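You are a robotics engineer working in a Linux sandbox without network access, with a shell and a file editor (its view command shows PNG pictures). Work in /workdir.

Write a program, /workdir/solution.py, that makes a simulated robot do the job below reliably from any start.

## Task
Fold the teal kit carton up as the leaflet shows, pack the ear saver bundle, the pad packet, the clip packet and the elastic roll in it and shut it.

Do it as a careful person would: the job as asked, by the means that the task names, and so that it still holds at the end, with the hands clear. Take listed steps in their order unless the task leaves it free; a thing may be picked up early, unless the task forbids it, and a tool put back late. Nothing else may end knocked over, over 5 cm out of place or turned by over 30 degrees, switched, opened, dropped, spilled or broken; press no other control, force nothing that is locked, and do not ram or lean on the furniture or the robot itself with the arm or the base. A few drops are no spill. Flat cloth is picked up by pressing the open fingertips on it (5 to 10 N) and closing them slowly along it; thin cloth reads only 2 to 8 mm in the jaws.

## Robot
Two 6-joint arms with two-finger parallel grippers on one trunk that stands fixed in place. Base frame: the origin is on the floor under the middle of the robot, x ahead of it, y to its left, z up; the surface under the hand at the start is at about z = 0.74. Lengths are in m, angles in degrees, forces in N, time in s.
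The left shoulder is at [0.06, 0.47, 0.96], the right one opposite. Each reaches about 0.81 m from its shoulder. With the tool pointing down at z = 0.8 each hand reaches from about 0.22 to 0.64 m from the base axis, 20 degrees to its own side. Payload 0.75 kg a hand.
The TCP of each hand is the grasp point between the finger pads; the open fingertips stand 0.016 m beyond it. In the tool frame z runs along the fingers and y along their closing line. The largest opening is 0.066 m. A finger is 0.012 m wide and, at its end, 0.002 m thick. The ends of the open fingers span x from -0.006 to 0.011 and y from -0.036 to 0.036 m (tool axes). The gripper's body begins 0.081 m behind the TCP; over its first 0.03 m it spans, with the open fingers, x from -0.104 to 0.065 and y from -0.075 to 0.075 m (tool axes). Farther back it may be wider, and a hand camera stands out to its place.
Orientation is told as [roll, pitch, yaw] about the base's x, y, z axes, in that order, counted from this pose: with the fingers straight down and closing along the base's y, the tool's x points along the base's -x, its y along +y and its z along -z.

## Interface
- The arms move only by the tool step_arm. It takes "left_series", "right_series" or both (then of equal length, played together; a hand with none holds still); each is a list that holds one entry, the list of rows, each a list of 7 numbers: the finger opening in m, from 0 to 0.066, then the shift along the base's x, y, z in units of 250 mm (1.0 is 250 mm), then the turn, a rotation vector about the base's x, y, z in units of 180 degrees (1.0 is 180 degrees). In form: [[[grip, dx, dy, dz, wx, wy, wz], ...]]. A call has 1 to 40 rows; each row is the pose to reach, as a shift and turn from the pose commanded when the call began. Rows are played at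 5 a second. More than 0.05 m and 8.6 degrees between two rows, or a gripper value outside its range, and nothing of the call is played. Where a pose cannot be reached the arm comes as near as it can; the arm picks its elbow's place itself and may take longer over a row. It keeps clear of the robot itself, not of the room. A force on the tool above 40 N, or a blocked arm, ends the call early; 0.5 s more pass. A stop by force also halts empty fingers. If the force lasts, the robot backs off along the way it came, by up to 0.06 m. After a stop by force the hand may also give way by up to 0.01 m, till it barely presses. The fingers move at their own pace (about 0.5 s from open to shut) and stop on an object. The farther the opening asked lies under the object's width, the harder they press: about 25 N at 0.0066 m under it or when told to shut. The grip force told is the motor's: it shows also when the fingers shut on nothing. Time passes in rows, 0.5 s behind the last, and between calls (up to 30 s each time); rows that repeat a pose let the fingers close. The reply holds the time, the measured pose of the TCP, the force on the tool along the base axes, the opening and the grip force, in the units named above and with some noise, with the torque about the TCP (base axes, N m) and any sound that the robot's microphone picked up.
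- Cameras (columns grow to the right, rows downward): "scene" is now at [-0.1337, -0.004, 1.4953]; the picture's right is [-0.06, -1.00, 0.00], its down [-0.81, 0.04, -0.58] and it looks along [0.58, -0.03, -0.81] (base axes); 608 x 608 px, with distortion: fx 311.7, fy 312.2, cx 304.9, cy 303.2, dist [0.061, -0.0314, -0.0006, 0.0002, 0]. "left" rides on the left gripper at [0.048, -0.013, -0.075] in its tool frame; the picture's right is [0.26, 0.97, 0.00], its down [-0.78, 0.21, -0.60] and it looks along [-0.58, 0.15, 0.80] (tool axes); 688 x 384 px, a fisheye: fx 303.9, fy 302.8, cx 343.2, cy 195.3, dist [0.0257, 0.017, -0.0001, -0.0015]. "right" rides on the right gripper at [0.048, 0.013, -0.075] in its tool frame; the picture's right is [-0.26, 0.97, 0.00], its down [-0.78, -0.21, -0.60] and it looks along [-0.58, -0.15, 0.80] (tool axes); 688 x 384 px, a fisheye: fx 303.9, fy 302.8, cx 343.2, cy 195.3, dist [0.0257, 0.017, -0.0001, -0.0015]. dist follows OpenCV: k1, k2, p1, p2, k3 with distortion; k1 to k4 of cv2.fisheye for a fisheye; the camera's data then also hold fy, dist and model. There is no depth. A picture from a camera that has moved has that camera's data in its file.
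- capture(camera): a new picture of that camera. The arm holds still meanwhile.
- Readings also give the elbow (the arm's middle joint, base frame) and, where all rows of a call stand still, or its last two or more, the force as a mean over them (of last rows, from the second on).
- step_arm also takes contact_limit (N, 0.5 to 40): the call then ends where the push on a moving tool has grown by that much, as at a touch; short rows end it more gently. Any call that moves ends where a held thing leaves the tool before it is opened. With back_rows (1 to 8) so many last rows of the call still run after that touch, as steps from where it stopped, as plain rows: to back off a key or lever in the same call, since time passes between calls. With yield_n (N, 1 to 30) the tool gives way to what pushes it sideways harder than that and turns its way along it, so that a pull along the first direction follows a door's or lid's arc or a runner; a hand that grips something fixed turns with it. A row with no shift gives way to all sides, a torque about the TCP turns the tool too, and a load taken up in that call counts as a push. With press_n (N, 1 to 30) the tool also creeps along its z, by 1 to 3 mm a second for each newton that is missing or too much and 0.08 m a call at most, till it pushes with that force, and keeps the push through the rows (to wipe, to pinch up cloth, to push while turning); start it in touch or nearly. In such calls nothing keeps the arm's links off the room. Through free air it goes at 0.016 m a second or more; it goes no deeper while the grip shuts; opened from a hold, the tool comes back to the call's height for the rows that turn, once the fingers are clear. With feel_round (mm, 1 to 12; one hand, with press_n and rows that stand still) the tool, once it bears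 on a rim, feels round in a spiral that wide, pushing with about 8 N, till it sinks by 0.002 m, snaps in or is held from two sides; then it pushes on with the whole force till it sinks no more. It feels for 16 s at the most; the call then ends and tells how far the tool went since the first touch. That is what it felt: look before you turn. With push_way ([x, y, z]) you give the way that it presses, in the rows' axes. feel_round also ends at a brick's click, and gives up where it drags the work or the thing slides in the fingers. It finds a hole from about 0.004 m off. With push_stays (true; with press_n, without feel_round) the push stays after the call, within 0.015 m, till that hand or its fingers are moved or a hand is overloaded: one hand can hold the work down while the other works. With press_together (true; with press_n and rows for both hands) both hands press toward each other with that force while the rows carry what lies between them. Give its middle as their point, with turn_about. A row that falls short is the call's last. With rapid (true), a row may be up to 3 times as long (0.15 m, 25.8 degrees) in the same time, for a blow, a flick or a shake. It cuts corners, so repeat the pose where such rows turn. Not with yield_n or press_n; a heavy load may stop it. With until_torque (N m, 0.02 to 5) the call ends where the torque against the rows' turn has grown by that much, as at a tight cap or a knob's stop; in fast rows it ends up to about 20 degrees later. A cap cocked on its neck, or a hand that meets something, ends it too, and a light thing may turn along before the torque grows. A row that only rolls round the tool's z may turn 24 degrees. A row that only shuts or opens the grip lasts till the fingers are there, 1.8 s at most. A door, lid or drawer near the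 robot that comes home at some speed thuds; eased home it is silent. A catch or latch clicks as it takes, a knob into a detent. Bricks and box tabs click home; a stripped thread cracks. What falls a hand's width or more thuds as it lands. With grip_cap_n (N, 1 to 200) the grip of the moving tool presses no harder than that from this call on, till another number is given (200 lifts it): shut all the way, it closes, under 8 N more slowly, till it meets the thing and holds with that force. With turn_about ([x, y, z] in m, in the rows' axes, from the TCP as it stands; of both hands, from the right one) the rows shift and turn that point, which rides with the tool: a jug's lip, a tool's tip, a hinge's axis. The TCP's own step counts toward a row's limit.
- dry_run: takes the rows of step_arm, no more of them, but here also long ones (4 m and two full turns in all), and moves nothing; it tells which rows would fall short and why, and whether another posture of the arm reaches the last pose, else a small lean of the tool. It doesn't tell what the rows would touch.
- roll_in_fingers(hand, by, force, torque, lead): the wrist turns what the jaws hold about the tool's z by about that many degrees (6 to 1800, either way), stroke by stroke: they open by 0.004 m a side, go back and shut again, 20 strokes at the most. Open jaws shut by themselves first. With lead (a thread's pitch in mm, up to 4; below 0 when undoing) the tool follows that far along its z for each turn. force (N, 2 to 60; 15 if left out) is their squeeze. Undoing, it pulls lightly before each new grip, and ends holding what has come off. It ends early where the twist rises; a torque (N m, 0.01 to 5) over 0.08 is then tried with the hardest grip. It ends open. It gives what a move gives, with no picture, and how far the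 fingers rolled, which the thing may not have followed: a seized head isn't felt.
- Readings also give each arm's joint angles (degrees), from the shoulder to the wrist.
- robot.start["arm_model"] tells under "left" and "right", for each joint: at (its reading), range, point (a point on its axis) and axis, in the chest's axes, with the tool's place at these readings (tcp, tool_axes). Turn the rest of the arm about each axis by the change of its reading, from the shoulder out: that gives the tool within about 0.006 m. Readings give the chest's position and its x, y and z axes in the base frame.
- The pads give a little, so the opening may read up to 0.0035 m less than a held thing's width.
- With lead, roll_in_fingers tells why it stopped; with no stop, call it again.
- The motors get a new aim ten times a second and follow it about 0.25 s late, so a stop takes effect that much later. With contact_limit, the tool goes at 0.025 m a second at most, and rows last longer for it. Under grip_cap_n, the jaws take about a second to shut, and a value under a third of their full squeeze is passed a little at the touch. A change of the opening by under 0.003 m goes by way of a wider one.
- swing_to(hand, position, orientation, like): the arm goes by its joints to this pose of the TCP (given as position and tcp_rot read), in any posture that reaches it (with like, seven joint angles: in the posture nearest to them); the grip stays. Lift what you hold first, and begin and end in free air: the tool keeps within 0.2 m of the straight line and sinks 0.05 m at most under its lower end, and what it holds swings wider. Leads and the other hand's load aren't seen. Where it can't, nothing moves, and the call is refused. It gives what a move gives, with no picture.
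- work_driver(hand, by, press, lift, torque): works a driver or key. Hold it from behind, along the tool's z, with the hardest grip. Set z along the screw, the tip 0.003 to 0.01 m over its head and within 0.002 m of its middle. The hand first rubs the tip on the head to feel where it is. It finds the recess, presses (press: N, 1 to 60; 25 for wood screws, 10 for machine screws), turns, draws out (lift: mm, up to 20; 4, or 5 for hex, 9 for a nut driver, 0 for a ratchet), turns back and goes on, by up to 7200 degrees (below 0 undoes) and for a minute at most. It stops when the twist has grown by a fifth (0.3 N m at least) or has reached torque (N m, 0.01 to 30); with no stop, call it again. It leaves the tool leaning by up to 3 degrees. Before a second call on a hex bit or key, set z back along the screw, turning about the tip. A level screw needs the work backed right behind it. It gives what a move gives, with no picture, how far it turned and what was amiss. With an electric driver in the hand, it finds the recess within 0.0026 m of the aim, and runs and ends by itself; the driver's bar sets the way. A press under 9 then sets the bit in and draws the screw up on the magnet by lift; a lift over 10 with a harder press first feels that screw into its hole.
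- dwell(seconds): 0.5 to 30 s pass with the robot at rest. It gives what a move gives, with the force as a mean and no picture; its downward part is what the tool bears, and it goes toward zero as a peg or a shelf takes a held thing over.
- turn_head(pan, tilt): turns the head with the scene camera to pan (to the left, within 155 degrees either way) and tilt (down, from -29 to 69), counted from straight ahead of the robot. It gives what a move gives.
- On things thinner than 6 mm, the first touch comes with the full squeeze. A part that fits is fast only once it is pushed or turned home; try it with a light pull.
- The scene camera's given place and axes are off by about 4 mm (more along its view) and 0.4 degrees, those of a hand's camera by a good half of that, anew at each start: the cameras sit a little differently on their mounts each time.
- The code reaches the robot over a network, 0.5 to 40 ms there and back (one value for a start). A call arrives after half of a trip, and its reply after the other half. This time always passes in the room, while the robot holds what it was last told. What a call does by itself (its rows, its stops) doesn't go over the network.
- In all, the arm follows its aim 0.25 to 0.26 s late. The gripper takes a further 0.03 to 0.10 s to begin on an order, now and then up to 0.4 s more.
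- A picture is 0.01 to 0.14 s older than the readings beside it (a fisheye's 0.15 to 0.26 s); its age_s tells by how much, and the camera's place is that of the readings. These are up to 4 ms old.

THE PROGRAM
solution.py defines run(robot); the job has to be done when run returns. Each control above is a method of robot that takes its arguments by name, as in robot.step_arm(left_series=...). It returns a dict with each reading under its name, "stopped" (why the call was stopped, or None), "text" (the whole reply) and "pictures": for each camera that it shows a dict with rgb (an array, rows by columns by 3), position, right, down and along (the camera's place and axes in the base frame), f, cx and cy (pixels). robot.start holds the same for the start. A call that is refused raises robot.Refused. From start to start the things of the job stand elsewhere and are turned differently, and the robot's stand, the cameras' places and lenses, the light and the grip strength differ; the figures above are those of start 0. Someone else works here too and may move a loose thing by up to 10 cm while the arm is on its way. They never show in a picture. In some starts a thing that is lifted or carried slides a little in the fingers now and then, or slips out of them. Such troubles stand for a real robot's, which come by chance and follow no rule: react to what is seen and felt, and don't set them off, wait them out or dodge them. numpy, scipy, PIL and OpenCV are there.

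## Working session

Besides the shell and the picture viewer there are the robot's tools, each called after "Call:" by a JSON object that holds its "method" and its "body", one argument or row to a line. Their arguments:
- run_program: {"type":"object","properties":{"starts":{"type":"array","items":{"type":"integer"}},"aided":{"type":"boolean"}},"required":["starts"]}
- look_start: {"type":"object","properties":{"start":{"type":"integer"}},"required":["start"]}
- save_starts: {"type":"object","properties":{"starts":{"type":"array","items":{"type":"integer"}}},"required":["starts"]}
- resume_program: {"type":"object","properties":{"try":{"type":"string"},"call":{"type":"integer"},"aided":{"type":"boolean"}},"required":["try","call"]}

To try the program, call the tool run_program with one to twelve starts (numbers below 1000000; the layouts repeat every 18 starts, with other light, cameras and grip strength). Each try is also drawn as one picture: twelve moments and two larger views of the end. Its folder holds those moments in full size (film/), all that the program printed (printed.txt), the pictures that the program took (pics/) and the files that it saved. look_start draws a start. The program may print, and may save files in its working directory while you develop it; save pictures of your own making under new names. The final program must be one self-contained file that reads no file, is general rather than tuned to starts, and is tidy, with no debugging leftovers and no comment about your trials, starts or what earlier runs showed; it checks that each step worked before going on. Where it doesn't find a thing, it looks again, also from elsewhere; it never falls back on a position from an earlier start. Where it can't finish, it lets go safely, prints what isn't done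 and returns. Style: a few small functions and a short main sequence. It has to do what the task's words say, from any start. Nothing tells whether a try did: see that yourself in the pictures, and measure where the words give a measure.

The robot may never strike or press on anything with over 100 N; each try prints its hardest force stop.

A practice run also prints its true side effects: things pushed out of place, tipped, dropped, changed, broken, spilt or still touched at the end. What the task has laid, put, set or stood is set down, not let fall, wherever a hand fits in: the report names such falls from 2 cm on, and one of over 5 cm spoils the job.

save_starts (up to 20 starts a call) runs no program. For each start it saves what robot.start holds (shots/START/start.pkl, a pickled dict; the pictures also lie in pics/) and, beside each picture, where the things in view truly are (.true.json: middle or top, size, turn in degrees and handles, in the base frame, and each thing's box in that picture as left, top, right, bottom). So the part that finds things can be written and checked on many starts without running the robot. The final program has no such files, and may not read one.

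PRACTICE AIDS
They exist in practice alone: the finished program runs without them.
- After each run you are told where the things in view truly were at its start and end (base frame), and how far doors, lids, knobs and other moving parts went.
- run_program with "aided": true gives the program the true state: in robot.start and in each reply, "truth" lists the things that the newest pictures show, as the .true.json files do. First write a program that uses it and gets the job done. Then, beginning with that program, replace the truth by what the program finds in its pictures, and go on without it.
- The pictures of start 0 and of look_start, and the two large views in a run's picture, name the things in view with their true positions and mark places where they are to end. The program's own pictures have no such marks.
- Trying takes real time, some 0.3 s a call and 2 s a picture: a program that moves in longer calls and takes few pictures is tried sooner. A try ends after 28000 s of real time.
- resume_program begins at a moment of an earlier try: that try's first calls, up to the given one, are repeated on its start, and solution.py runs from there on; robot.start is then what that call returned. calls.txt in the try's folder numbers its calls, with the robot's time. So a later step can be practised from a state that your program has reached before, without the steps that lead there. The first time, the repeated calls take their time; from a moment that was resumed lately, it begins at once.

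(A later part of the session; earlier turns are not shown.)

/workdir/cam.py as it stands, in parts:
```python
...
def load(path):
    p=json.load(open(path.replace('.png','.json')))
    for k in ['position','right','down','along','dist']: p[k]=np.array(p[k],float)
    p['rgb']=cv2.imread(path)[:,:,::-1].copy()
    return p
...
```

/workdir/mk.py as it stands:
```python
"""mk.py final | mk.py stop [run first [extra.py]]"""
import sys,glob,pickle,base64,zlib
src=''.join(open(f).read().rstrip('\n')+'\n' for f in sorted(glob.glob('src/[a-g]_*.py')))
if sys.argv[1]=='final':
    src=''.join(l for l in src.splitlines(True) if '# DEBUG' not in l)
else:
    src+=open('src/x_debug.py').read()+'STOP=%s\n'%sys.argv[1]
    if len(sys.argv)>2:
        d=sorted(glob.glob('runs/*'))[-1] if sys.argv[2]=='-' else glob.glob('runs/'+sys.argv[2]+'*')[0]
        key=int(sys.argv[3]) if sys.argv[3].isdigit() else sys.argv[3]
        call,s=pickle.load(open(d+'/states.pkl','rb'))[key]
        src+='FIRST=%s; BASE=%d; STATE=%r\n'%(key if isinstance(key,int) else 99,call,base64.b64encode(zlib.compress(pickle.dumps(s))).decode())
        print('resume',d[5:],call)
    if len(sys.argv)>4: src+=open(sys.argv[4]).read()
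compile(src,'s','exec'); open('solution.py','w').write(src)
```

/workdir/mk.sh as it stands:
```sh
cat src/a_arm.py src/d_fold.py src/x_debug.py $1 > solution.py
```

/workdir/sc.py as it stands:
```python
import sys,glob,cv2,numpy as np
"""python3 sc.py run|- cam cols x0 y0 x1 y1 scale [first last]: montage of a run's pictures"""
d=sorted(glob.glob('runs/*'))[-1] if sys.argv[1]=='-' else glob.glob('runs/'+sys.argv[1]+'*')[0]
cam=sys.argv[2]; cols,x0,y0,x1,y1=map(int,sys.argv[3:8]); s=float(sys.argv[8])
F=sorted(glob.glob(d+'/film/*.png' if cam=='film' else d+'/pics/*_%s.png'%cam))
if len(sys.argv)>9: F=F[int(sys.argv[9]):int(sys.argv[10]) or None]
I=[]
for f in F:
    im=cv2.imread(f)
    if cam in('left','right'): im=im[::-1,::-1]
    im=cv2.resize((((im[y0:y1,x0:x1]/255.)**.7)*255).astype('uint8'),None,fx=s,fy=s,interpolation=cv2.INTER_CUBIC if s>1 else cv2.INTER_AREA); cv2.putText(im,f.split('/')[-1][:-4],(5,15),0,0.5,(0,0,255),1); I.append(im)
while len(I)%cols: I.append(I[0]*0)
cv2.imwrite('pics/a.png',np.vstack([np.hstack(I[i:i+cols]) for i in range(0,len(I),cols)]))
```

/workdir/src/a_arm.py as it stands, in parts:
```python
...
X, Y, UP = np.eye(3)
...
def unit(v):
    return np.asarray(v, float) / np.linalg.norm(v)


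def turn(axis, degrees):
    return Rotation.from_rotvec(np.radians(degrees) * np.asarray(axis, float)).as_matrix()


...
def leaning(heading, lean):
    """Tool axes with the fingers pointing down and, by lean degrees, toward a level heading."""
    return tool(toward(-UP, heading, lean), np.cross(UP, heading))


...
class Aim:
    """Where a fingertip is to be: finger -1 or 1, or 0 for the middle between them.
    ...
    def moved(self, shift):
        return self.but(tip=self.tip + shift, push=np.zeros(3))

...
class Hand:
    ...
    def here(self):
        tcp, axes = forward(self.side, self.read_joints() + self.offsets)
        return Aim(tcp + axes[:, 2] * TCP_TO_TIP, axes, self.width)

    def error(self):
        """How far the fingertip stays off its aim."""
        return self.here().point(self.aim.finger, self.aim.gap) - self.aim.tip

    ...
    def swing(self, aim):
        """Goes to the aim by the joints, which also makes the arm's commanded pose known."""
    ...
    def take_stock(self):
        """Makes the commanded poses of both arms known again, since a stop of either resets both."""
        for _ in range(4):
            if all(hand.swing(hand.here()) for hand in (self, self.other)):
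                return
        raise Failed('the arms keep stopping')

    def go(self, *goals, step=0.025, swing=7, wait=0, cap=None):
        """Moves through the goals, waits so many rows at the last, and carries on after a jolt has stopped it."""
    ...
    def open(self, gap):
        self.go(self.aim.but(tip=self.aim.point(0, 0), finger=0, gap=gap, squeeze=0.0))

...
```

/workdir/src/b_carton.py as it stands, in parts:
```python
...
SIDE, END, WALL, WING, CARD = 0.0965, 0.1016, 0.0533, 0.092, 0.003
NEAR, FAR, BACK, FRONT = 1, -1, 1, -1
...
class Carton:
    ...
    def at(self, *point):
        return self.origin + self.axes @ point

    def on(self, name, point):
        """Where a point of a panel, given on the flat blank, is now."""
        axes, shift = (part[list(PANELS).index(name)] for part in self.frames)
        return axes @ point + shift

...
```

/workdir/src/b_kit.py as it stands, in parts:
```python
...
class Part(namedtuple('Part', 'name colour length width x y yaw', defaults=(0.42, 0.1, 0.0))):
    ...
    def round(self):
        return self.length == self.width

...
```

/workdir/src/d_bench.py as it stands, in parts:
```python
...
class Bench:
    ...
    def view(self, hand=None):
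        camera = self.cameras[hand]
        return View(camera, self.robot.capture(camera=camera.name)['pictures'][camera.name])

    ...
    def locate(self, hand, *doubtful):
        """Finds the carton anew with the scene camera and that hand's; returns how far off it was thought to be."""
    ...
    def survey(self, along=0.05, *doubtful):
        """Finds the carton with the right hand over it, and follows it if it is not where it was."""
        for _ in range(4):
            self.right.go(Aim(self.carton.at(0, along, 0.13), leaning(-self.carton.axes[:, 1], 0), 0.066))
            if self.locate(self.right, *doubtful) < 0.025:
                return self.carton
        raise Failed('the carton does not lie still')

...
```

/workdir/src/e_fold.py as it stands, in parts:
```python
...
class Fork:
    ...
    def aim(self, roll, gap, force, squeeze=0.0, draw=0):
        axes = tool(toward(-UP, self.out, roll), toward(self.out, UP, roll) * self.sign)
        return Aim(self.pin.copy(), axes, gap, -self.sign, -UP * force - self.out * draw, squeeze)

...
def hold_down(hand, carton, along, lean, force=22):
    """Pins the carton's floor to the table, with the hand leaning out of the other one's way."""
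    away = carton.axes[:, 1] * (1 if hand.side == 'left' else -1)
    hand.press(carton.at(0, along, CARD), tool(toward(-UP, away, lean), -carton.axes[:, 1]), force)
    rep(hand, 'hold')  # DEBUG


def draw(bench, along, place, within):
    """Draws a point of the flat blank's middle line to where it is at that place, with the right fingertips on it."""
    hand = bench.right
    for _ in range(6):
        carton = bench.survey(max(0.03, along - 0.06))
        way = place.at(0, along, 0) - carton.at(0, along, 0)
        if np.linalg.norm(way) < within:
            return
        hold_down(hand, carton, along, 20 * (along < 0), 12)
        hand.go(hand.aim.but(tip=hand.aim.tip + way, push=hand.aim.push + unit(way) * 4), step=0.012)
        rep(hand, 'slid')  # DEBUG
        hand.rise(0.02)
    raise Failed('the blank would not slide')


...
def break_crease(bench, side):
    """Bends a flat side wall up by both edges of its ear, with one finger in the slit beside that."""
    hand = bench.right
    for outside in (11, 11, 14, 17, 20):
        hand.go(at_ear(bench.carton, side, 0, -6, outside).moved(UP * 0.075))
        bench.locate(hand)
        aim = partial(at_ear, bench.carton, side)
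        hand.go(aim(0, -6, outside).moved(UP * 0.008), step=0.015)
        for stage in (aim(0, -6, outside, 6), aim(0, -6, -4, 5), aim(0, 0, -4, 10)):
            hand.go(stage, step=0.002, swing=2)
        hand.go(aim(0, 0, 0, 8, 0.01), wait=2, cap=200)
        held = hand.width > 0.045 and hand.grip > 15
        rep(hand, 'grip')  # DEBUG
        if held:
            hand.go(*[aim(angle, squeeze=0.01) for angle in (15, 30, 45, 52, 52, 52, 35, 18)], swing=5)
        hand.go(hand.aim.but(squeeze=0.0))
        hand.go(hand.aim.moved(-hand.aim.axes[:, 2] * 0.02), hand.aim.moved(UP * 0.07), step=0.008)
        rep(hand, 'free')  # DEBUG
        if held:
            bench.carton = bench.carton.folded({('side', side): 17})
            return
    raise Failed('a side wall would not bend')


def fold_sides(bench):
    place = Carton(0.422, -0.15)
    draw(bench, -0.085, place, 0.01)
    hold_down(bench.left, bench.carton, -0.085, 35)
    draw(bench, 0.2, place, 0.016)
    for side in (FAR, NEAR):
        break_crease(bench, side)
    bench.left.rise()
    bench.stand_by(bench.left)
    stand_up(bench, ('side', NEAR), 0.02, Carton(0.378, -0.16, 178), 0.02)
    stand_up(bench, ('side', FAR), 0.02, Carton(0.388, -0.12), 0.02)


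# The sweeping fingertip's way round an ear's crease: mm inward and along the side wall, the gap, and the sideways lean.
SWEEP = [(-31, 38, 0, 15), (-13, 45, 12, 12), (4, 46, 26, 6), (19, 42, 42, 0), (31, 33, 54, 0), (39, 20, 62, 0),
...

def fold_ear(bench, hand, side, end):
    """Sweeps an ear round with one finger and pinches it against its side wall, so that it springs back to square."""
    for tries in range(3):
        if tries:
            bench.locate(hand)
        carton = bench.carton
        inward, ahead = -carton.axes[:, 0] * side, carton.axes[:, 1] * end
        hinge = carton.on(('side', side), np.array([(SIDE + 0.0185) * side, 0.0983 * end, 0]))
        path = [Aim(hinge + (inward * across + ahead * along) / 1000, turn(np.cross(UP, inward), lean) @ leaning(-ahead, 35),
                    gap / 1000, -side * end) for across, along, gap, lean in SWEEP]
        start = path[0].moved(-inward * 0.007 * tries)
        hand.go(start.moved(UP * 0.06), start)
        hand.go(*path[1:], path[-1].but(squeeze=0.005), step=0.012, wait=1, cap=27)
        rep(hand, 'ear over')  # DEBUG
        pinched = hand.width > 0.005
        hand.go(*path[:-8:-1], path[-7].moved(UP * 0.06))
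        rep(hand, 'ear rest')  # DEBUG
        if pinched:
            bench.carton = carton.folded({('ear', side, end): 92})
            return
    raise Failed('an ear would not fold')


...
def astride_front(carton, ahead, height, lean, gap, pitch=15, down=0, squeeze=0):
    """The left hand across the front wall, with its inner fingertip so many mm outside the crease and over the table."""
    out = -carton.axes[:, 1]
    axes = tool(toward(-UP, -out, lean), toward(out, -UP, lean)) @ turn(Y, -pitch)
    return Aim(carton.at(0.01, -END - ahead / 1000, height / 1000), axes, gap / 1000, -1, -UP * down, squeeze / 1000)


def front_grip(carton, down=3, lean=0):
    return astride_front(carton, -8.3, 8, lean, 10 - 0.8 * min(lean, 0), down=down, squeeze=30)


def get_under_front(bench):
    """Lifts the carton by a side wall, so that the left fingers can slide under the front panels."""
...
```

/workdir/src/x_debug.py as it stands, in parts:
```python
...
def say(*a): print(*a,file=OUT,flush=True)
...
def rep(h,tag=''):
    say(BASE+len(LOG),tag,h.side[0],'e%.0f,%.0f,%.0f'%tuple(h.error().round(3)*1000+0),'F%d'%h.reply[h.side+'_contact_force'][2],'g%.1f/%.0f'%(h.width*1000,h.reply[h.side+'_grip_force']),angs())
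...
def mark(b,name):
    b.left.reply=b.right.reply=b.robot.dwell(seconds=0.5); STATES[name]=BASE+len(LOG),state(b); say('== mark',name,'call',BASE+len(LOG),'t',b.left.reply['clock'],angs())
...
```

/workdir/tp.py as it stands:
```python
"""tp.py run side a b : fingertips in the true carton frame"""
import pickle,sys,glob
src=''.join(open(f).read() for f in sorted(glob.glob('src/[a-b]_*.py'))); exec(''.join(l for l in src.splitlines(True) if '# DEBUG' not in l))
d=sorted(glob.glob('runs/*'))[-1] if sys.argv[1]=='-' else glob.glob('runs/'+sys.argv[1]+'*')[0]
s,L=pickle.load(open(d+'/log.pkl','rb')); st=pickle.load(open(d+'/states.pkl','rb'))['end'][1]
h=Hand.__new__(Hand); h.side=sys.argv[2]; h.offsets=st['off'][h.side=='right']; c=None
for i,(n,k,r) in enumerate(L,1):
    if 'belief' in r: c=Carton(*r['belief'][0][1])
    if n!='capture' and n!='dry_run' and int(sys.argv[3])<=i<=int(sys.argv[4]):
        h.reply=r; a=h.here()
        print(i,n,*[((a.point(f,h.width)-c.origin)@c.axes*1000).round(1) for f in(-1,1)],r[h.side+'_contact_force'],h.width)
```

```bash
cd /workdir; python3 tp.py - right 50 72; python3 tp.py 071 right 145 162; python3 - <<'E'
import pickle
s,L=pickle.load(open('/workdir/runs/073_start108/log.pkl','rb'))
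for i,(n,k,r) in enumerate(L,1):
    if r.get('stopped'): print(i,r['stopped'][:260],r['right_joint angles'])
E
```

```text
50 step_arm [112.1 118.2  80.4] [159.5 118.1  75.5] [-3.0, -1.6, -3.0] 0.0476
53 step_arm [110.9 119.   13.6] [158.2 118.6   8.7] [0.9, -0.3, 1.1] 0.0476
54 step_arm [111.5 119.9   5.1] [159.1 120.2   0.2] [0.8, -1.4, 8.8] 0.0478
55 step_arm [107.2 119.6   4.4] [159.  120.1   0.4] [-4.0, -0.2, 1.2] 0.052
56 swing_to [108.2 119.6   4.3] [158.4 120.2   0.6] [-4.2, -3.0, -1.1] 0.0504
57 swing_to [108.1 119.5   4.4] [158.3 120.1   0.7] [-3.1, -3.4, -0.8] 0.0504
58 step_arm [107.7 119.4   4.5] [158.  119.9   0.7] [-3.3, -2.9, -1.0] 0.0504
59 step_arm [104.7 120.2   4.3] [154.8 120.5   0.2] [-20.6, -7.5, 25.9] 0.0502
60 step_arm [104.6 119.6   2.4] [150.6 119.6   3.1] [-12.7, -3.7, 24.0] 0.046
61 step_arm [105.5 119.2   2.6] [142.9 119.1   2.6] [-0.1, -1.6, 18.3] 0.0374
62 step_arm [ 98.  118.7   3.1] [146.4 118.6   2.8] [0.5, -2.9, 15.0] 0.0484
63 step_arm [100.1 118.5  69.3] [148.5 118.4  69.4] [3.6, 3.7, -1.5] 0.0484
64 step_arm [110.8 118.7  78.6] [158.9 118.8  73.8] [0.4, 0.3, -3.8] 0.0484
67 step_arm [111.2 117.5  13.4] [159.4 117.6   8.4] [-2.4, -2.0, -0.1] 0.0484
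68 step_arm [111.4 118.2   5.1] [1.592e+02 1.183e+02 1.000e-01] [-0.1, 0.2, 9.8] 0.0481
69 step_arm [107.6 118.2   4.4] [158.9 118.6   0.2] [-15.8, 2.4, 19.8] 0.0515
70 step_arm [104.2 118.1   2.2] [150.5 118.2   2.7] [-13.1, -2.0, 23.8] 0.0463
71 step_arm [104.9 117.6   2.7] [142.9 117.6   2.7] [-4.4, -5.3, 12.4] 0.038
72 step_arm [ 99.5 117.7   3.1] [147.1 117.8   2.9] [-1.0, -3.0, 8.9] 0.0476
145 step_arm [101.1 117.6  68.9] [147.9 117.7  69.1] [5.8, 5.8, -1.4] 0.0468
146 step_arm [110.4 118.4  80. ] [156.9 118.5  74.5] [1.3, 1.6, -1.4] 0.0468
149 step_arm [110.9 119.7  13.2] [157.3 119.7   7.6] [0.3, -0.9, -0.9] 0.0468
150 step_arm [101.1 119.5   6. ] [148.4 119.8   0.5] [-7.9, -4.1, 6.0] 0.0476
151 step_arm [100.4 119.2  -0. ] [147.7 119.6   0.2] [-9.2, -3.5, 8.3] 0.0473
152 step_arm [1.007e+02 1.191e+02 1.000e-01] [1.470e+02 1.196e+02 1.000e-01] [5.1, 3.3, 7.5] 0.0463
153 step_arm [1.003e+02 1.187e+02 1.000e-01] [1.479e+02 1.187e+02 1.000e-01] [3.3, 2.7, 6.0] 0.0476
154 step_arm [100.4 118.1  19. ] [147.5 118.2  19. ] [4.6, 3.7, -2.2] 0.0471
155 step_arm [100.1 117.7  69.1] [147.2 117.8  69.2] [4.5, 3.9, -2.2] 0.0471
156 step_arm [109.5 117.9  79.7] [156.3 117.8  74.1] [4.1, 6.1, -2.3] 0.0471
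159 step_arm [109.  117.7  14.6] [155.8 117.6   8.9] [2.8, 2.4, 0.0] 0.0471
160 step_arm [100.3 117.8   6.1] [148.3 118.2   0.5] [-8.2, 2.8, 7.7] 0.0484
161 step_arm [ 99.7 118.1  -0. ] [147.3 118.4   0.2] [-3.7, 5.2, 9.6] 0.0476
162 step_arm [100.  118.1   0.3] [146.3 118.5   0.2] [2.1, -0.9, 2.2] 0.0463
23 stopped in row 4 (right hand): the force on the tool passed its limit at 40 N (the readings are from after the stop); the commanded pose is now the measured one [20.8, 26.1, 0.0, 118.5, -1.9, 33.9, 28.7]
55 stopped in row 10 (right hand): the force on the tool passed its limit at 40 N (the readings are from after the stop); the commanded pose is now the measured one [46.1, 19.6, 0.0, 132.5, -11.6, 23.8, -33.7]
79 stopped in row 10 (right hand): the force on the tool passed its limit at 40 N (the readings are from after the stop); the commanded pose is now the measured one [46.7, 19.4, 0.0, 132.9, -11.5, 23.3, -32.9]
93 stopped in row 8 (right hand): the force on the tool passed its limit at 40 N (the readings are from after the stop); the commanded pose is now the measured one [47.2, 18.9, 0.0, 134.0, -12.3, 22.9, -32.2]
97 stopped in row 10 (right hand): the force on the tool passed its limit at 40 N (the readings are from after the stop); the commanded pose is now the measured one [46.7, 19.1, 0.0, 133.5, -12.1, 23.1, -32.9]
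101 stopped in row 10 (right hand): the force on the tool passed its limit at 40 N (the readings are from after the stop); the commanded pose is now the measured one [46.3, 19.4, 0.0, 132.9, -12.2, 23.6, -33.4]
106 stopped in row 3 (right hand): the force on the tool passed its limit at 40 N (the readings are from after the stop); the commanded pose is now the measured one [44.4, 20.2, 0.0, 131.5, -8.5, 24.6, -38.1]
119 stopped in row 8 (right hand): the force on the tool passed its limit at 40 N (the readings are from after the stop); the commanded pose is now the measured one [47.1, 18.7, 0.0, 134.4, -11.9, 22.4, -32.3]
123 stopped in row 10 (right hand): the force on the tool passed its limit at 40 N (the readings are from after the stop); the commanded pose is now the measured one [46.5, 19.1, 0.0, 133.6, -12.0, 22.7, -33.1]
```

```bash
cd /workdir; python3 - <<'E'
s=open('src/e_fold.py').read()
s=s.replace('''        for stage in (aim(0, -6, outside, 6), aim(0, -6, -4, 5), aim(0, 0, -4, 10)):
            hand.go(stage, step=0.002, swing=2)
''','''        hand.go(aim(0, -6, outside, 6), step=0.002)
        table = hand.error()[2]
        hand.go(aim(0, -6, outside).moved(UP * (table + 0.002)), aim(0, -6, -3).moved(UP * table), step=0.002)
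        rep(hand, 'edge %.1f' % (table * 1000))  # DEBUG
        hand.go(aim(0, 0, -3, 10), swing=2)
''')
s=s.replace("unit(way) * 4), step=0.012)","unit(way) * 6), step=0.008)").replace("draw(bench, 0.2, place, 0.016)","draw(bench, 0.14, place, 0.012)").replace("max(0.03, along - 0.06)","max(0.03, along)")
open('src/e_fold.py','w').write(s)
E
python3 mk.py 5 054 3
```

```text
resume 054_start108 59
```

Call:
{"method": "resume_program", "body": {
  "try": "054_start108",
  "call": 59,
  "aided": true
}}

```text
start 108: the program ran to its end; ended at 346 s after 131 calls; force stops 1, the hardest at 40 N; side effects: kit box is still touched; kit box right back ear is still touched; picture: runs/074_start108/film.png
truly, at the start (base frame, m): teal kit carton middle [0.444, -0.228, 0.741], turned 170.0 degrees; ear saver bundle middle [0.297, 0.033, 0.75], turned 141.0 degrees; teal kit carton inside top [0.444, -0.23, 0.743], turned 170.0 degrees; pad packet middle [0.518, 0.07, 0.751], turned 31.0 degrees; clip packet middle [0.508, 0.167, 0.751], turned -26.0 degrees; elastic roll middle [0.254, 0.193, 0.75], turned -111.0 degrees; wide pad middle [0.245, 0.28, 0.749], turned -85.0 degrees; shield visor middle [0.499, 0.39, 0.82], turned -93.0 degrees; chin guard middle [0.391, 0.39, 0.747], turned -88.0 degrees; wide pad middle [0.245, 0.35, 0.749], turned -88.0 degrees; teal kit carton inner wall middle [0.478, -0.044, 0.741], turned to 0.0 degrees (shut 90.0, open 0.0); teal kit carton right side middle [0.323, -0.206, 0.741], turned to 0.0 degrees (shut 90.0, open 0.0); teal kit carton right front ear middle [0.346, -0.081, 0.741], turned to -0.0 degrees (shut 90.0, open 0.0); teal kit carton wall top middle [0.472, -0.073, 0.741], turned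 to -0.0 degrees (shut 90.0, open 0.0); temple pad middle [0.3, 0.415, 0.749], turned -86.0 degrees; teal kit carton front wall middle [0.467, -0.102, 0.741], turned to -0.0 degrees (shut 90.0, open 0.0)
truly, at the end (base frame, m): teal kit carton middle [0.378, -0.119, 0.741], turned 175.0 degrees; ear saver bundle middle [0.31, 0.185, 0.75], turned 91.0 degrees; teal kit carton inside top [0.378, -0.121, 0.743], turned 175.0 degrees; pad packet middle [0.443, 0.189, 0.751], turned -90.0 degrees; clip packet middle [0.508, 0.167, 0.751], turned -26.0 degrees; elastic roll middle [0.254, 0.193, 0.75], turned -111.0 degrees; teal kit carton right back ear middle [0.285, -0.235, 0.768], turned to 27.6 degrees (shut 90.0, open 0.0); teal kit carton front wall middle [0.39, 0.008, 0.742], turned to 0.6 degrees (shut 90.0, open 0.0); teal kit carton wall top middle [0.393, 0.038, 0.742], turned to -0.0 degrees (shut 90.0, open 0.0); teal kit carton right lid wing middle [0.242, -0.363, 0.742], turned to 0.3 degrees (shut 90.0, open 0.0); teal kit carton back wall middle [0.366, -0.247, 0.741], turned to 0.0 degrees (shut 90.0, open 0.0); teal kit carton right side middle [0.283, -0.111, 0.768], turned to 91.1 degrees (shut 90.0, open 0.0); teal kit carton left side middle [0.477, -0.128, 0.768], turned to 84.3 degrees (shut 90.0, open 0.0); teal kit carton right front ear middle [0.288, 0.016, 0.768], turned to -11.3 degrees (shut 90.0, open 0.0); teal kit carton inner wall middle [0.395, 0.067, 0.742], turned to 0.0 degrees (shut 90.0, open 0.0); teal kit carton lid middle [0.355, -0.37, 0.742], turned to -0.0 degrees (shut 90.0, open 0.0)
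truly, parts that move: teal kit carton inner wall turns from 90 (shut) to 0 (open) degrees: 0 at the start, -0.1 to 0 on the way, 0 at the end; teal kit carton right side turns from 90 (shut) to 0 (open) degrees: 0 at the start, -0.2 to 145 on the way, 91.1 at the end; teal kit carton right front ear turns from 90 (shut) to 0 (open) degrees: -0 at the start, -26.3 to 0.5 on the way, -11.3 at the end; teal kit carton wall top turns from 90 (shut) to 0 (open) degrees: -0 at the start, -0.1 to -0 on the way, -0 at the end; teal kit carton front wall turns from 90 (shut) to 0 (open) degrees: -0 at the start, -0 to 1.2 on the way, 0.6 at the end; teal kit carton right lid wing turns from 90 (shut) to 0 (open) degrees: 0 at the start, 0 to 0.3 on the way, 0.3 at the end; teal kit carton right back ear turns from 90 (shut) to 0 (open) degrees: 0 at the start, -26.3 to 27.6 on the way, 27.6 at the end; teal kit carton back wall turns from 90 (shut) to 0 (open) degrees: -0 at the start, -1.8 to 0.1 on the way, 0 at the end
```

```bash
cd /workdir; cat $(ls -d runs/*|tail -1)/out.txt
```

```text
64 see 439,-231/168.9 err -5,-3/-1.1
66 hold r e-1,-2,0 F10 g0.0/25 C444,-228,741/170/0
67 slid r e-2,1,0 F10 g0.0/26 C416,-145,741/173/0
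71 see 410,-149/172.9 err -4,-4/-1.1
74 see 409,-147/172.8 err -5,-2/-1.2
76 hold l e1,2,0 F16 g0.0/26 C414,-145,741/174/0
79 see 408,-150/172.9 err -6,-5/-1.1
81 hold r e-2,-1,0 F10 g0.0/25 
82 slid r e-3,0,0 F10 g0.0/26 C423,-144,741/178/0
86 see 418,-147/177.5 err -5,-3/-0.5
89 see 418,-147/177.4 err -5,-3/-0.6
92 see 419,-148/177.3 err -4,-4/-0.7
95 edge -0.5 r e2,0,0 F-2 g48.1/1 
97 grip r e-3,-1,-1 F6 g46.3/27 
100 free r e1,0,-1 F-1 g47.6/0 ls=17 
103 see 418,-148/177.9 err -5,-4/-1.1
106 edge 0.5 r e-3,0,0 F0 g48.4/1 
108 grip r e0,0,0 F8 g46.3/28 
111 free r e0,0,-1 F-2 g48.4/0 rs=18 
116 see 414,-141/178.2 err -4,-2/-0.8 rs=17(18)
119 nip r e-1,-2,0 F13 g55.9/9 C417,-139,741/179/0
120 top r e-2,-1,-2 F12 g46.3/10 rs=66 
122 nip r e2,-2,0 F8 g42.1/8 rs=32 C414,-139,741/179/0
123 top r e2,-2,1 F15 g39.8/12 rs=82 
125 nip r e3,-2,0 F9 g34.6/6 rs=45 C411,-139,741/179/0
STOP 19 stopped in row 11 (right hand): the held thing left the tool; the commanded pose
129 face r e-3,0,1 F12 g1.8/32 rs=135 C402,-138,741/179/0
131 carried r e3,4,4 F6 g1.8/33 rs=89 C387,-153,741/179/0
135 over r e-3,1,2 F17 g23.4/0 rbe=-26 rs=145 rfe=-26 C387,-151,741/179/0
137 rest r e0,-1,-1 F-4 g60.3/0 rbe=-12 rs=86 rfe=-12 C390,-153,741/179/0
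140 see 386,-155/178.7 err -4,-2/-0.3 ls=18(17) rbe=1(-12) rfe=1(-12)
143 nip r e-3,-2,0 F12 g57.7/9 
144 top r e-3,-3,-2 F12 g46.3/7 ls=66 C385,-154,741/178/0
146 nip r e-4,-2,0 F14 g42.9/9 ls=33 C387,-153,741/179/0
147 top r e-3,1,0 F15 g39.0/12 ls=83 
STOP 12 stopped in row 6 (right hand): the force on the tool passed its limit at 40 N (t
152 nip r e-5,0,0 F13 g35.9/6 ls=45 
STOP 19 stopped in row 11 (right hand): the held thing left the tool; the commanded pose
158 face r e2,-2,2 F9 g1.8/32 ls=135 C396,-154,741/179/0
160 carried r e2,-1,5 F2 g1.8/33 ls=90 C396,-118,742/180/0
164 over r e5,-1,6 F12 g21.3/6 ls=144 lbe=-19 lfe=-18 
166 rest r e0,-1,-1 F-2 g60.3/0 ls=84 lbe=-5 lfe=-5 C390,-119,741/180/0
== mark 4 call 167 t 303.2 
170 see 385,-122/179.7 err -5,-3/-0.3 rs=84(85) ls=84(84) rbe=1(-12) rfe=1(-11)
173 hold l e-1,1,0 F15 g0.0/6 
175 see 385,-123/179.8 err -5,-4/-0.2 rfe=1(-11)
177 ear over r e5,-5,1 F-1 g4.2/0 bw=-2 ls=103 lbe=14 C387,-117,742/179/0
178 ear rest r e0,0,-3 F-3 g62.1/0 bw=0 ls=84 lbe=6 C378,-119,741/175/0
180 see 373,-123/174.0 err -5,-4/-1.0 rfe=1(-11) lbe=-7(6)
182 ear over r e0,-1,0 F0 g6.0/11 ls=87 lbe=172 
183 ear rest r e-1,0,-2 F-2 g61.6/0 ls=84 lbe=93 
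STOP 14 row 11 (row 11: the arm would meet the robot's body; short by 0.011 m and 0.0 de
STOP 20 row 4 (row 4: the arm would meet the robot's body; short by 0.004 m and 3.0 degr
Traceback (most recent call last):
  File "solution.py", line 1392, in run
    if FIRST<=i<STOP: step(b); mark(b,i+1)
                      ~~~~^^^
  File "solution.py", line 1020, in fold_ears
    fold_ear(bench, hand, side, end)
    ~~~~~~~~^^^^^^^^^^^^^^^^^^^^^^^^
  File "solution.py", line 1002, in fold_ear
    hand.go(*path[1:], path[-1].but(squeeze=0.005), step=0.012, wait=1, cap=27)
    ~~~~~~~^^^^^^^^^^^^^^^^^^^^^^^^^^^^^^^^^^^^^^^^^^^^^^^^^^^^^^^^^^^^^^^^^^^^
  File "solution.py", line 239, in go
    done = self.play(aims[:40], **({'grip_cap_n': cap} if cap else {}))
  File "solution.py", line 219, in play
    self.take_stock()
    ~~~~~~~~~~~~~~~^^
  File "solution.py", line 227, in take_stock
    if all(hand.swing(hand.here()) for hand in (self, self.other)):
       ~~~^^^^^^^^^^^^^^^^^^^^^^^^^^^^^^^^^^^^^^^^^^^^^^^^^^^^^^^^
  File "solution.py", line 227, in <genexpr>
    if all(hand.swing(hand.here()) for hand in (self, self.other)):
           ~~~~~~~~~~^^^^^^^^^^^^^
  File "solution.py", line 180, in swing
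    self.reply = self.other.reply = self.robot.swing_to(hand=self.side, position=tcp.tolist(),
                                    ~~~~~~~~~~~~~~~~~~~^^^^^^^^^^^^^^^^^^^^^^^^^^^^^^^^^^^^^^^
  File "solution.py", line 1351, in f
    r=getattr(s.r,n)(**k); LOG.append((n,k,r)); note(r)
Refused: it found no way there; nothing moved
```

```bash
cd /workdir; python3 - <<'E'
s=open('src/e_fold.py').read()
a=s.index("# The sweeping fingertip"); b=s.index("def fold_ear(")
s=s[:a]+'''# The sweeping fingertip's way round an ear's crease: mm inward, along the side wall and up, the gap, and the sideways lean.
SWEEP = [(-31, 40, 9, 0, 15), (-13, 47, 9, 0, 15), (4, 48, 9, 12, 15), (19, 44, 9, 30, 12), (31, 35, 11, 48, 6),
         (39, 21, 15, 62, 0), (43, 5, 20, 62, 0), (41, -10, 20, 56, 0), (35, -22, 20, 44, 0), (26, -27, 20, 31, 0),
         (16, -28, 20, 19, 0), (7, -28, 20, 9, 0)]


'''+s[b:]
s=s.replace('''        hinge = carton.on(('side', side), np.array([(SIDE + 0.0185) * side, 0.0983 * end, 0]))
        path = [Aim(hinge + (inward * across + ahead * along) / 1000, turn(np.cross(UP, inward), lean) @ leaning(-ahead, 35),
                    gap / 1000, -side * end) for across, along, gap, lean in SWEEP]
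''','''        path = [Aim(carton.at((98.3 - across) * side / 1000, (98.3 + along) * end / 1000, height / 1000),
                    turn(np.cross(UP, inward), lean) @ leaning(-ahead, 35), gap / 1000, -side * end)
                for across, along, height, gap, lean in SWEEP]
''')
open('src/e_fold.py','w').write(s)
s=open('src/a_arm.py').read()
s=s.replace('''        for _ in range(4):
            if all(hand.swing(hand.here()) for hand in (self, self.other)):
                return
''','''        for clear in (0, 0, 0.004, 0.01):
            with suppress(self.robot.Refused):
                if self.swing(self.here().moved((X + UP) * clear)) and self.other.swing(self.other.here()):
                    return
''')
open('src/a_arm.py','w').write(s)
E
cat > ex.py <<'E'
def EXTRA(b):
    left=b.left
    get_under_front(b)
    b.locate(b.right)
    carton=b.carton
    mark(b,'under')
    hold_down(b.right, carton, 0.04, 28, 25)
    for stage in [
        (96, 30, 45, 0, 0), (85, 48, 45, 0, 0), (60, 55, 45, 0, 0), (32, 70, 45, 20, 0), (8, 78, 45, 50, 0),
        (-10, 75, 45, 62, 0), (-28, 66, 42, 66, 5), (-40, 56, 35, 66, 10, 6), (-42, 44, 22, 60, 15, 10),
        (-36, 30, 10, 48, 15, 10), (-26, 18, 0, 32, 15, 8), (-17, 8, 0, 22, 15, 4)]:
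        left.go(astride_front(carton,*stage),step=0.008,swing=4,cap=27); rep(left,str(stage[:2])); b.view(b.right)
    left.go(front_grip(carton), step=0.004, wait=3, cap=200)
    rep(left, 'pinch')
E
python3 mk.py 5 074 4 ex.py
```

```text
resume 074_start108 167
```

Call:
{"method": "resume_program", "body": {
  "try": "074_start108",
  "call": 167,
  "aided": true
}}

```text
start 108: the program ran to its end; ended at 380 s after 54 calls; force stops 1, the hardest at 40 N; side effects: kit box is still touched; kit box right back ear is still touched; picture: runs/075_start108/film.png
truly, at the start (base frame, m): teal kit carton middle [0.444, -0.228, 0.741], turned 170.0 degrees; ear saver bundle middle [0.297, 0.033, 0.75], turned 141.0 degrees; teal kit carton inside top [0.444, -0.23, 0.743], turned 170.0 degrees; pad packet middle [0.518, 0.07, 0.751], turned 31.0 degrees; clip packet middle [0.508, 0.167, 0.751], turned -26.0 degrees; elastic roll middle [0.254, 0.193, 0.75], turned -111.0 degrees; wide pad middle [0.245, 0.28, 0.749], turned -85.0 degrees; shield visor middle [0.499, 0.39, 0.82], turned -93.0 degrees; chin guard middle [0.391, 0.39, 0.747], turned -88.0 degrees; wide pad middle [0.245, 0.35, 0.749], turned -88.0 degrees; teal kit carton inner wall middle [0.478, -0.044, 0.741], turned to 0.0 degrees (shut 90.0, open 0.0); teal kit carton right side middle [0.323, -0.206, 0.741], turned to 0.0 degrees (shut 90.0, open 0.0); teal kit carton right front ear middle [0.346, -0.081, 0.741], turned to -0.0 degrees (shut 90.0, open 0.0); teal kit carton wall top middle [0.472, -0.073, 0.741], turned to -0.0 degrees (shut 90.0, open 0.0); temple pad middle [0.3, 0.415, 0.749], turned -86.0 degrees; teal kit carton front wall middle [0.467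, -0.102, 0.741], turned to -0.0 degrees (shut 90.0, open 0.0)
truly, at the end (base frame, m): teal kit carton middle [0.378, -0.119, 0.741], turned 173.0 degrees; ear saver bundle middle [0.31, 0.185, 0.75], turned 91.0 degrees; teal kit carton inside top [0.378, -0.121, 0.743], turned 173.0 degrees; pad packet middle [0.443, 0.189, 0.751], turned -90.0 degrees; clip packet middle [0.508, 0.167, 0.751], turned -26.0 degrees; elastic roll middle [0.254, 0.193, 0.75], turned -111.0 degrees; teal kit carton right back ear middle [0.265, -0.234, 0.768], turned to 1.4 degrees (shut 90.0, open 0.0); teal kit carton front wall middle [0.393, 0.008, 0.742], turned to 0.5 degrees (shut 90.0, open 0.0); teal kit carton wall top middle [0.397, 0.038, 0.742], turned to -0.0 degrees (shut 90.0, open 0.0); teal kit carton right lid wing middle [0.235, -0.359, 0.742], turned to 0.3 degrees (shut 90.0, open 0.0); teal kit carton left side middle [0.477, -0.131, 0.768], turned to 82.2 degrees (shut 90.0, open 0.0); teal kit carton right side middle [0.28, -0.107, 0.768], turned to 84.9 degrees (shut 90.0, open 0.0); teal kit carton back wall middle [0.362, -0.247, 0.741], turned to 0.0 degrees (shut 90.0, open 0.0); teal kit carton right front ear middle [0.289, 0.019, 0.767], turned to -11.3 degrees (shut 90.0, open 0.0); teal kit carton inner wall middle [0.4, 0.067, 0.742], turned to 0.0 degrees (shut 90.0, open 0.0); teal kit carton lid middle [0.348, -0.369, 0.741], turned to -0.0 degrees (shut 90.0, open 0.0)
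truly, parts that move: teal kit carton inner wall turns from 90 (shut) to 0 (open) degrees: 0 at the start, -0.1 to 0 on the way, 0 at the end; teal kit carton right side turns from 90 (shut) to 0 (open) degrees: 0 at the start, -0.2 to 145 on the way, 84.9 at the end; teal kit carton right front ear turns from 90 (shut) to 0 (open) degrees: -0 at the start, -26.3 to 0.5 on the way, -11.3 at the end; teal kit carton wall top turns from 90 (shut) to 0 (open) degrees: -0 at the start, -0.1 to -0 on the way, -0 at the end; teal kit carton front wall turns from 90 (shut) to 0 (open) degrees: -0 at the start, -0 to 1.4 on the way, 0.5 at the end; teal kit carton right lid wing turns from 90 (shut) to 0 (open) degrees: 0 at the start, 0 to 0.3 on the way, 0.3 at the end; teal kit carton right back ear turns from 90 (shut) to 0 (open) degrees: 0 at the start, -26.3 to 1.7 on the way, 1.4 at the end; teal kit carton back wall turns from 90 (shut) to 0 (open) degrees: -0 at the start, -3.4 to 0.1 on the way, 0 at the end
```

```bash
cd /workdir; cat $(ls -d runs/*|tail -1)/out.txt
```

```text
172 see 385,-122/179.7 err -5,-3/-0.3 rs=85(85) ls=85(84) rbe=1(-12)
175 hold l e-1,1,0 F15 g0.0/6 ls=84 lbe=-5 lfe=-5 rs=85 rbe=-12 rfe=-11 C390,-119,741/180/0
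177 see 385,-123/179.8 err -5,-4/-0.2 rfe=1(-11)
179 ear over r e9,-8,3 F0 g4.2/0 ls=100 lbe=26 bw=-3 C388,-116,743/180/1
180 ear rest r e0,0,-2 F-3 g62.4/0 ls=84 lbe=11 bw=0 C376,-119,741/173/0
182 see 371,-123/172.7 err -5,-4/-0.3 rfe=1(-11) lbe=-1(11)
184 ear over r e-1,0,0 F-1 g6.2/14 ls=86 lbe=172 
185 ear rest r e-1,0,-1 F-4 g61.9/0 ls=82 lbe=93 
STOP 14 row 10 (row 10: the arm would meet the robot's body; short by 0.018 m and 1.0 de
STOP 5 row 3 (row 3: the arm would meet the robot's body; short by 0.014 m and 0.0 degr
STOP 2 row 1 (row 1: the arm would meet the robot's body; short by 0.014 m and 1.0 degr
STOP 1 row 1 (row 1: the arm would meet the robot's body; short by 0.014 m and 1.0 degr
STOP 20 row 1 (row 1: the arm would meet the robot's body; short by 0.008 m and 1.0 degr
STOP 20 row 1 (row 1: the arm would meet the robot's body; short by 0.011 m and 1.0 degr
STOP 20 row 1 (row 1: the arm would meet the robot's body; short by 0.01 m and 1.0 degre
STOP 20 row 1 (row 1: the arm would meet the robot's body; short by 0.009 m and 1.0 degr
STOP 20 row 1 (row 1: the arm would meet the robot's body; short by 0.009 m and 1.0 degr
FAILED the right arm is blocked
```

```bash
cd /workdir; cp ex.py ex_front.py; cat > ex.py <<'E'
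def EXTRA(b):
    hand,end,side=b.right,BACK,FAR
    carton=b.survey()
    hand.go(Aim(carton.at(0, 0.17 * end, 0.1), leaning(-carton.axes[:, 1] * end, 25), 0.066))
    hold_down(hand.other, carton, -0.05 * end, 27)
    b.locate(hand); carton=b.carton
    inward, ahead = -carton.axes[:, 0] * side, carton.axes[:, 1] * end
    path = [Aim(carton.at((98.3 - across) * side / 1000, (98.3 + along) * end / 1000, height / 1000),
                    turn(np.cross(UP, inward), lean) @ leaning(-ahead, 35), gap / 1000, -side * end)
                for across, along, height, gap, lean in SWEEP]
    hand.go(path[0].moved(UP*0.06))
    for p,s in zip(path[:7],SWEEP):
        hand.go(p,step=0.012,cap=27); rep(hand,str(s[:2])); b.view(hand); b.view(hand.other)
    say(path[0].axes.round(2))
E
python3 mk.py 4 074 4 ex.py
```

```text
resume 074_start108 167
```

Call:
{"method": "resume_program", "body": {
  "try": "074_start108",
  "call": 167,
  "aided": true
}}

```text
start 108: the program ran to its end; ended at 328 s after 32 calls; force stops 0; side effects: kit box is still touched; kit box left back ear is still touched; picture: runs/076_start108/film.png
truly, at the start (base frame, m): teal kit carton middle [0.444, -0.228, 0.741], turned 170.0 degrees; ear saver bundle middle [0.297, 0.033, 0.75], turned 141.0 degrees; teal kit carton inside top [0.444, -0.23, 0.743], turned 170.0 degrees; pad packet middle [0.518, 0.07, 0.751], turned 31.0 degrees; clip packet middle [0.508, 0.167, 0.751], turned -26.0 degrees; elastic roll middle [0.254, 0.193, 0.75], turned -111.0 degrees; wide pad middle [0.245, 0.28, 0.749], turned -85.0 degrees; shield visor middle [0.499, 0.39, 0.82], turned -93.0 degrees; chin guard middle [0.391, 0.39, 0.747], turned -88.0 degrees; wide pad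 middle [0.245, 0.35, 0.749], turned -88.0 degrees; teal kit carton inner wall middle [0.478, -0.044, 0.741], turned to 0.0 degrees (shut 90.0, open 0.0); teal kit carton right side middle [0.323, -0.206, 0.741], turned to 0.0 degrees (shut 90.0, open 0.0); teal kit carton right front ear middle [0.346, -0.081, 0.741], turned to -0.0 degrees (shut 90.0, open 0.0); teal kit carton wall top middle [0.472, -0.073, 0.741], turned to -0.0 degrees (shut 90.0, open 0.0); temple pad middle [0.3, 0.415, 0.749], turned -86.0 degrees; teal kit carton front wall middle [0.467, -0.102, 0.741], turned to -0.0 degrees (shut 90.0, open 0.0)
truly, at the end (base frame, m): teal kit carton middle [0.387, -0.118, 0.741], turned 179.0 degrees; ear saver bundle middle [0.31, 0.185, 0.75], turned 91.0 degrees; teal kit carton inside top [0.387, -0.12, 0.743], turned 179.0 degrees; pad packet middle [0.443, 0.189, 0.751], turned -90.0 degrees; clip packet middle [0.508, 0.167, 0.751], turned -26.0 degrees; elastic roll middle [0.254, 0.193, 0.75], turned -111.0 degrees; teal kit carton left back ear middle [0.461, -0.22, 0.775], turned to 86.3 degrees (shut 90.0, open 0.0); teal kit carton front wall middle [0.389, 0.01, 0.742], turned to 0.2 degrees (shut 90.0, open 0.0); teal kit carton back wall middle [0.385, -0.247, 0.741], turned to 0.0 degrees (shut 90.0, open 0.0); teal kit carton wall top middle [0.39, 0.04, 0.742], turned to -0.1 degrees (shut 90.0, open 0.0); teal kit carton left side middle [0.491, -0.12, 0.767], turned to 74.8 degrees (shut 90.0, open 0.0); teal kit carton right side middle [0.288, -0.117, 0.768], turned to 84.9 degrees (shut 90.0, open 0.0); teal kit carton right front ear middle [0.285, 0.01, 0.767], turned to -11.3 degrees (shut 90.0, open 0.0); teal kit carton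 left front ear middle [0.495, 0.007, 0.766], turned to -5.1 degrees (shut 90.0, open 0.0); teal kit carton inner wall middle [0.391, 0.069, 0.742], turned to -0.0 degrees (shut 90.0, open 0.0); teal kit carton left lid wing middle [0.496, -0.375, 0.742], turned to 0.2 degrees (shut 90.0, open 0.0)
truly, parts that move: teal kit carton inner wall turns from 90 (shut) to 0 (open) degrees: 0 at the start, 0 to 0 on the way, -0 at the end; teal kit carton right side turns from 90 (shut) to 0 (open) degrees: 0 at the start, 0 to 84.9 on the way, 84.9 at the end; teal kit carton right front ear turns from 90 (shut) to 0 (open) degrees: -0 at the start, -11.4 to -0 on the way, -11.3 at the end; teal kit carton wall top turns from 90 (shut) to 0 (open) degrees: -0 at the start, -0.1 to -0 on the way, -0.1 at the end; teal kit carton front wall turns from 90 (shut) to 0 (open) degrees: -0 at the start, -0 to 0.2 on the way, 0.2 at the end; teal kit carton left side turns from 90 (shut) to 0 (open) degrees: 84.5 at the start, 74.8 to 89 on the way, 74.8 at the end; teal kit carton left back ear turns from 90 (shut) to 0 (open) degrees: -5.4 at the start, -5.4 to 86.3 on the way, 86.3 at the end; teal kit carton left front ear turns from 90 (shut) to 0 (open) degrees: -5.1 at the start, -5.1 to -5.1 on the way, -5.1 at the end
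```

```bash
cd /workdir; cat $(ls -d runs/*|tail -1)/out.txt; python3 sc.py - right 3 100 0 600 384 0.8 3 9
```

```text
172 see 385,-122/179.7 err -5,-3/-0.3 rbe=1(-12)
175 hold l e0,2,0 F17 g0.0/6 ls=84 lbe=-5 lfe=-5 rs=85 rbe=-12 rfe=-11 C390,-119,741/180/0
177 see 385,-123/179.7 err -5,-4/-0.3 rbe=2(-12) rfe=1(-11)
179 (-31, 40) r e0,-1,2 F0 g0.0/6 lbe=0 
182 (-13, 47) r e1,-1,0 F-3 g0.0/6 ls=89 lbe=12 
185 (4, 48) r e1,-2,-2 F-3 g12.0/0 lbe=21 
188 (19, 44) r e1,-3,-1 F-2 g29.9/0 ls=83 lbe=31 C388,-119,741/179/0
191 (31, 35) r e0,-1,0 F0 g47.8/0 ls=78 lbe=47 
194 (39, 21) r e0,-1,0 F-1 g61.9/0 ls=75 lbe=63 
197 (43, 5) r e0,-1,-1 F-3 g61.9/0 lbe=86 
[[ 0.14 -0.97  0.22]
 [-0.82  0.01  0.57]
 [-0.55 -0.26 -0.79]]
```

View /workdir/pics/a.png

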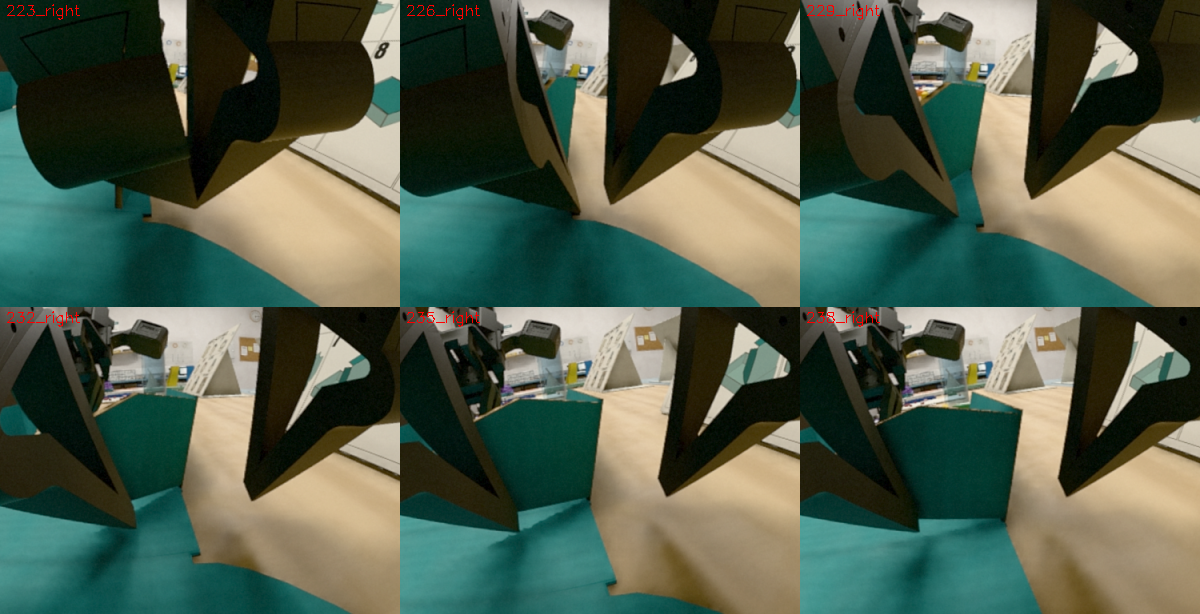

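```bash
cd /workdir; python3 - <<'E'
s=open('src/e_fold.py').read()
a=s.index("SWEEP = ["); b=s.index("def fold_ear(")
s=s[:a]+'''SWEEP = [(-31, 46, 9, 0, 15), (-13, 49, 9, 0, 15), (4, 50, 9, 0, 15), (20, 46, 9, 0, 15), (34, 36, 11, 0, 10),
         (36, 36, 11, 30, 6), (38, 32, 11, 62, 3), (42, 20, 15, 62, 0), (44, 5, 20, 62, 0), (41, -10, 20, 56, 0),
         (35, -22, 20, 44, 0), (26, -27, 20, 31, 0), (16, -28, 20, 19, 0), (7, -28, 20, 9, 0)]


'''+s[b:]
s=s.replace('''        hand.go(start.moved(UP * 0.06), start)
        hand.go(*path[1:],''','''        hand.go(start.moved(UP * 0.07), start)
        hand.go(*path[1:7], step=0.012, cap=27)
        hand.go(*path[7:],''').replace("path[-7].moved(UP * 0.06))","path[-7].moved(UP * 0.065))")
open('src/e_fold.py','w').write(s)
E
python3 mk.py 5 074 4 ex_front.py
```

```text
resume 074_start108 167
```

Call:
{"method": "resume_program", "body": {
  "try": "074_start108",
  "call": 167,
  "aided": true
}}

```text
start 108: the program ran to its end; ended at 356 s after 26 calls; force stops 0; side effects: kit box is still touched; picture: runs/077_start108/film.png
truly, at the start (base frame, m): teal kit carton middle [0.444, -0.228, 0.741], turned 170.0 degrees; ear saver bundle middle [0.297, 0.033, 0.75], turned 141.0 degrees; teal kit carton inside top [0.444, -0.23, 0.743], turned 170.0 degrees; pad packet middle [0.518, 0.07, 0.751], turned 31.0 degrees; clip packet middle [0.508, 0.167, 0.751], turned -26.0 degrees; elastic roll middle [0.254, 0.193, 0.75], turned -111.0 degrees; wide pad middle [0.245, 0.28, 0.749], turned -85.0 degrees; shield visor middle [0.499, 0.39, 0.82], turned -93.0 degrees; chin guard middle [0.391, 0.39, 0.747], turned -88.0 degrees; wide pad middle [0.245, 0.35, 0.749], turned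 -88.0 degrees; teal kit carton inner wall middle [0.478, -0.044, 0.741], turned to 0.0 degrees (shut 90.0, open 0.0); teal kit carton right side middle [0.323, -0.206, 0.741], turned to 0.0 degrees (shut 90.0, open 0.0); teal kit carton right front ear middle [0.346, -0.081, 0.741], turned to -0.0 degrees (shut 90.0, open 0.0); teal kit carton wall top middle [0.472, -0.073, 0.741], turned to -0.0 degrees (shut 90.0, open 0.0); temple pad middle [0.3, 0.415, 0.749], turned -86.0 degrees; teal kit carton front wall middle [0.467, -0.102, 0.741], turned to -0.0 degrees (shut 90.0, open 0.0)
truly, at the end (base frame, m): teal kit carton middle [0.389, -0.118, 0.741], turned -180.0 degrees; ear saver bundle middle [0.31, 0.185, 0.75], turned 91.0 degrees; teal kit carton inside top [0.389, -0.12, 0.743], turned -180.0 degrees; pad packet middle [0.443, 0.189, 0.751], turned -90.0 degrees; clip packet middle [0.508, 0.167, 0.751], turned -26.0 degrees; elastic roll middle [0.254, 0.193, 0.75], turned -111.0 degrees; teal kit carton left back ear middle [0.477, -0.243, 0.769], turned to 21.8 degrees (shut 90.0, open 0.0); teal kit carton front wall middle [0.389, 0.01, 0.742], turned to 0.2 degrees (shut 90.0, open 0.0); teal kit carton wall top middle [0.388, 0.04, 0.742], turned to -0.1 degrees (shut 90.0, open 0.0); teal kit carton right side middle [0.29, -0.118, 0.768], turned to 84.9 degrees (shut 90.0, open 0.0); teal kit carton left side middle [0.488, -0.118, 0.768], turned to 84.5 degrees (shut 90.0, open 0.0); teal kit carton right front ear middle [0.284, 0.009, 0.767], turned to -11.3 degrees (shut 90.0, open 0.0); teal kit carton back wall middle [0.389, -0.246, 0.741], turned to 0.0 degrees (shut 90.0, open 0.0); teal kit carton inner wall middle [0.388, 0.07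, 0.742], turned to -0.0 degrees (shut 90.0, open 0.0); teal kit carton left lid wing middle [0.503, -0.373, 0.742], turned to 0.2 degrees (shut 90.0, open 0.0); teal kit carton lid middle [0.389, -0.369, 0.741], turned to -0.0 degrees (shut 90.0, open 0.0)
truly, parts that move: teal kit carton inner wall turns from 90 (shut) to 0 (open) degrees: 0 at the start, 0 to 0 on the way, -0 at the end; teal kit carton right side turns from 90 (shut) to 0 (open) degrees: 0 at the start, 0 to 84.9 on the way, 84.9 at the end; teal kit carton right front ear turns from 90 (shut) to 0 (open) degrees: -0 at the start, -11.4 to -0 on the way, -11.3 at the end; teal kit carton wall top turns from 90 (shut) to 0 (open) degrees: -0 at the start, -0.1 to -0 on the way, -0.1 at the end; teal kit carton front wall turns from 90 (shut) to 0 (open) degrees: -0 at the start, -0 to 0.2 on the way, 0.2 at the end; teal kit carton left side turns from 90 (shut) to 0 (open) degrees: 84.5 at the start, 66.2 to 85.9 on the way, 84.5 at the end; teal kit carton left back ear turns from 90 (shut) to 0 (open) degrees: -5.4 at the start, -6 to 22.4 on the way, 21.8 at the end; teal kit carton left front ear turns from 90 (shut) to 0 (open) degrees: -5.1 at the start, -5.1 to -5.1 on the way, -5.1 at the end
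```

```bash
cd /workdir; cat $(ls -d runs/*|tail -1)/out.txt
```

```text
172 see 384,-123/179.7 err -6,-4/-0.3 rs=84(85) ls=84(84) rbe=1(-12)
175 hold l e-1,2,0 F15 g0.0/6 ls=84 lbe=-5 lfe=-5 rs=85 rbe=-12 rfe=-11 C390,-119,741/180/0
177 see 385,-123/179.7 err -5,-4/-0.3 rfe=1(-11)
180 ear over r e1,0,1 F0 g4.2/0 ls=86 lbe=19 
181 ear rest r e1,0,-2 F-3 g61.9/0 ls=84 
183 see 385,-122/179.5 err -4,-4/-0.5 rfe=1(-11) lbe=-5(19)
186 ear over r e1,0,0 F0 g4.4/1 lbe=22 
187 ear rest r e0,0,-2 F-3 g61.6/0 
189 see 385,-122/179.4 err -4,-4/-0.6 rfe=1(-11) lbe=-5(22)
192 ear over r e1,1,1 F-1 g4.2/0 
193 ear rest r e0,0,-2 F-2 g62.1/0 
FAILED an ear would not fold
```

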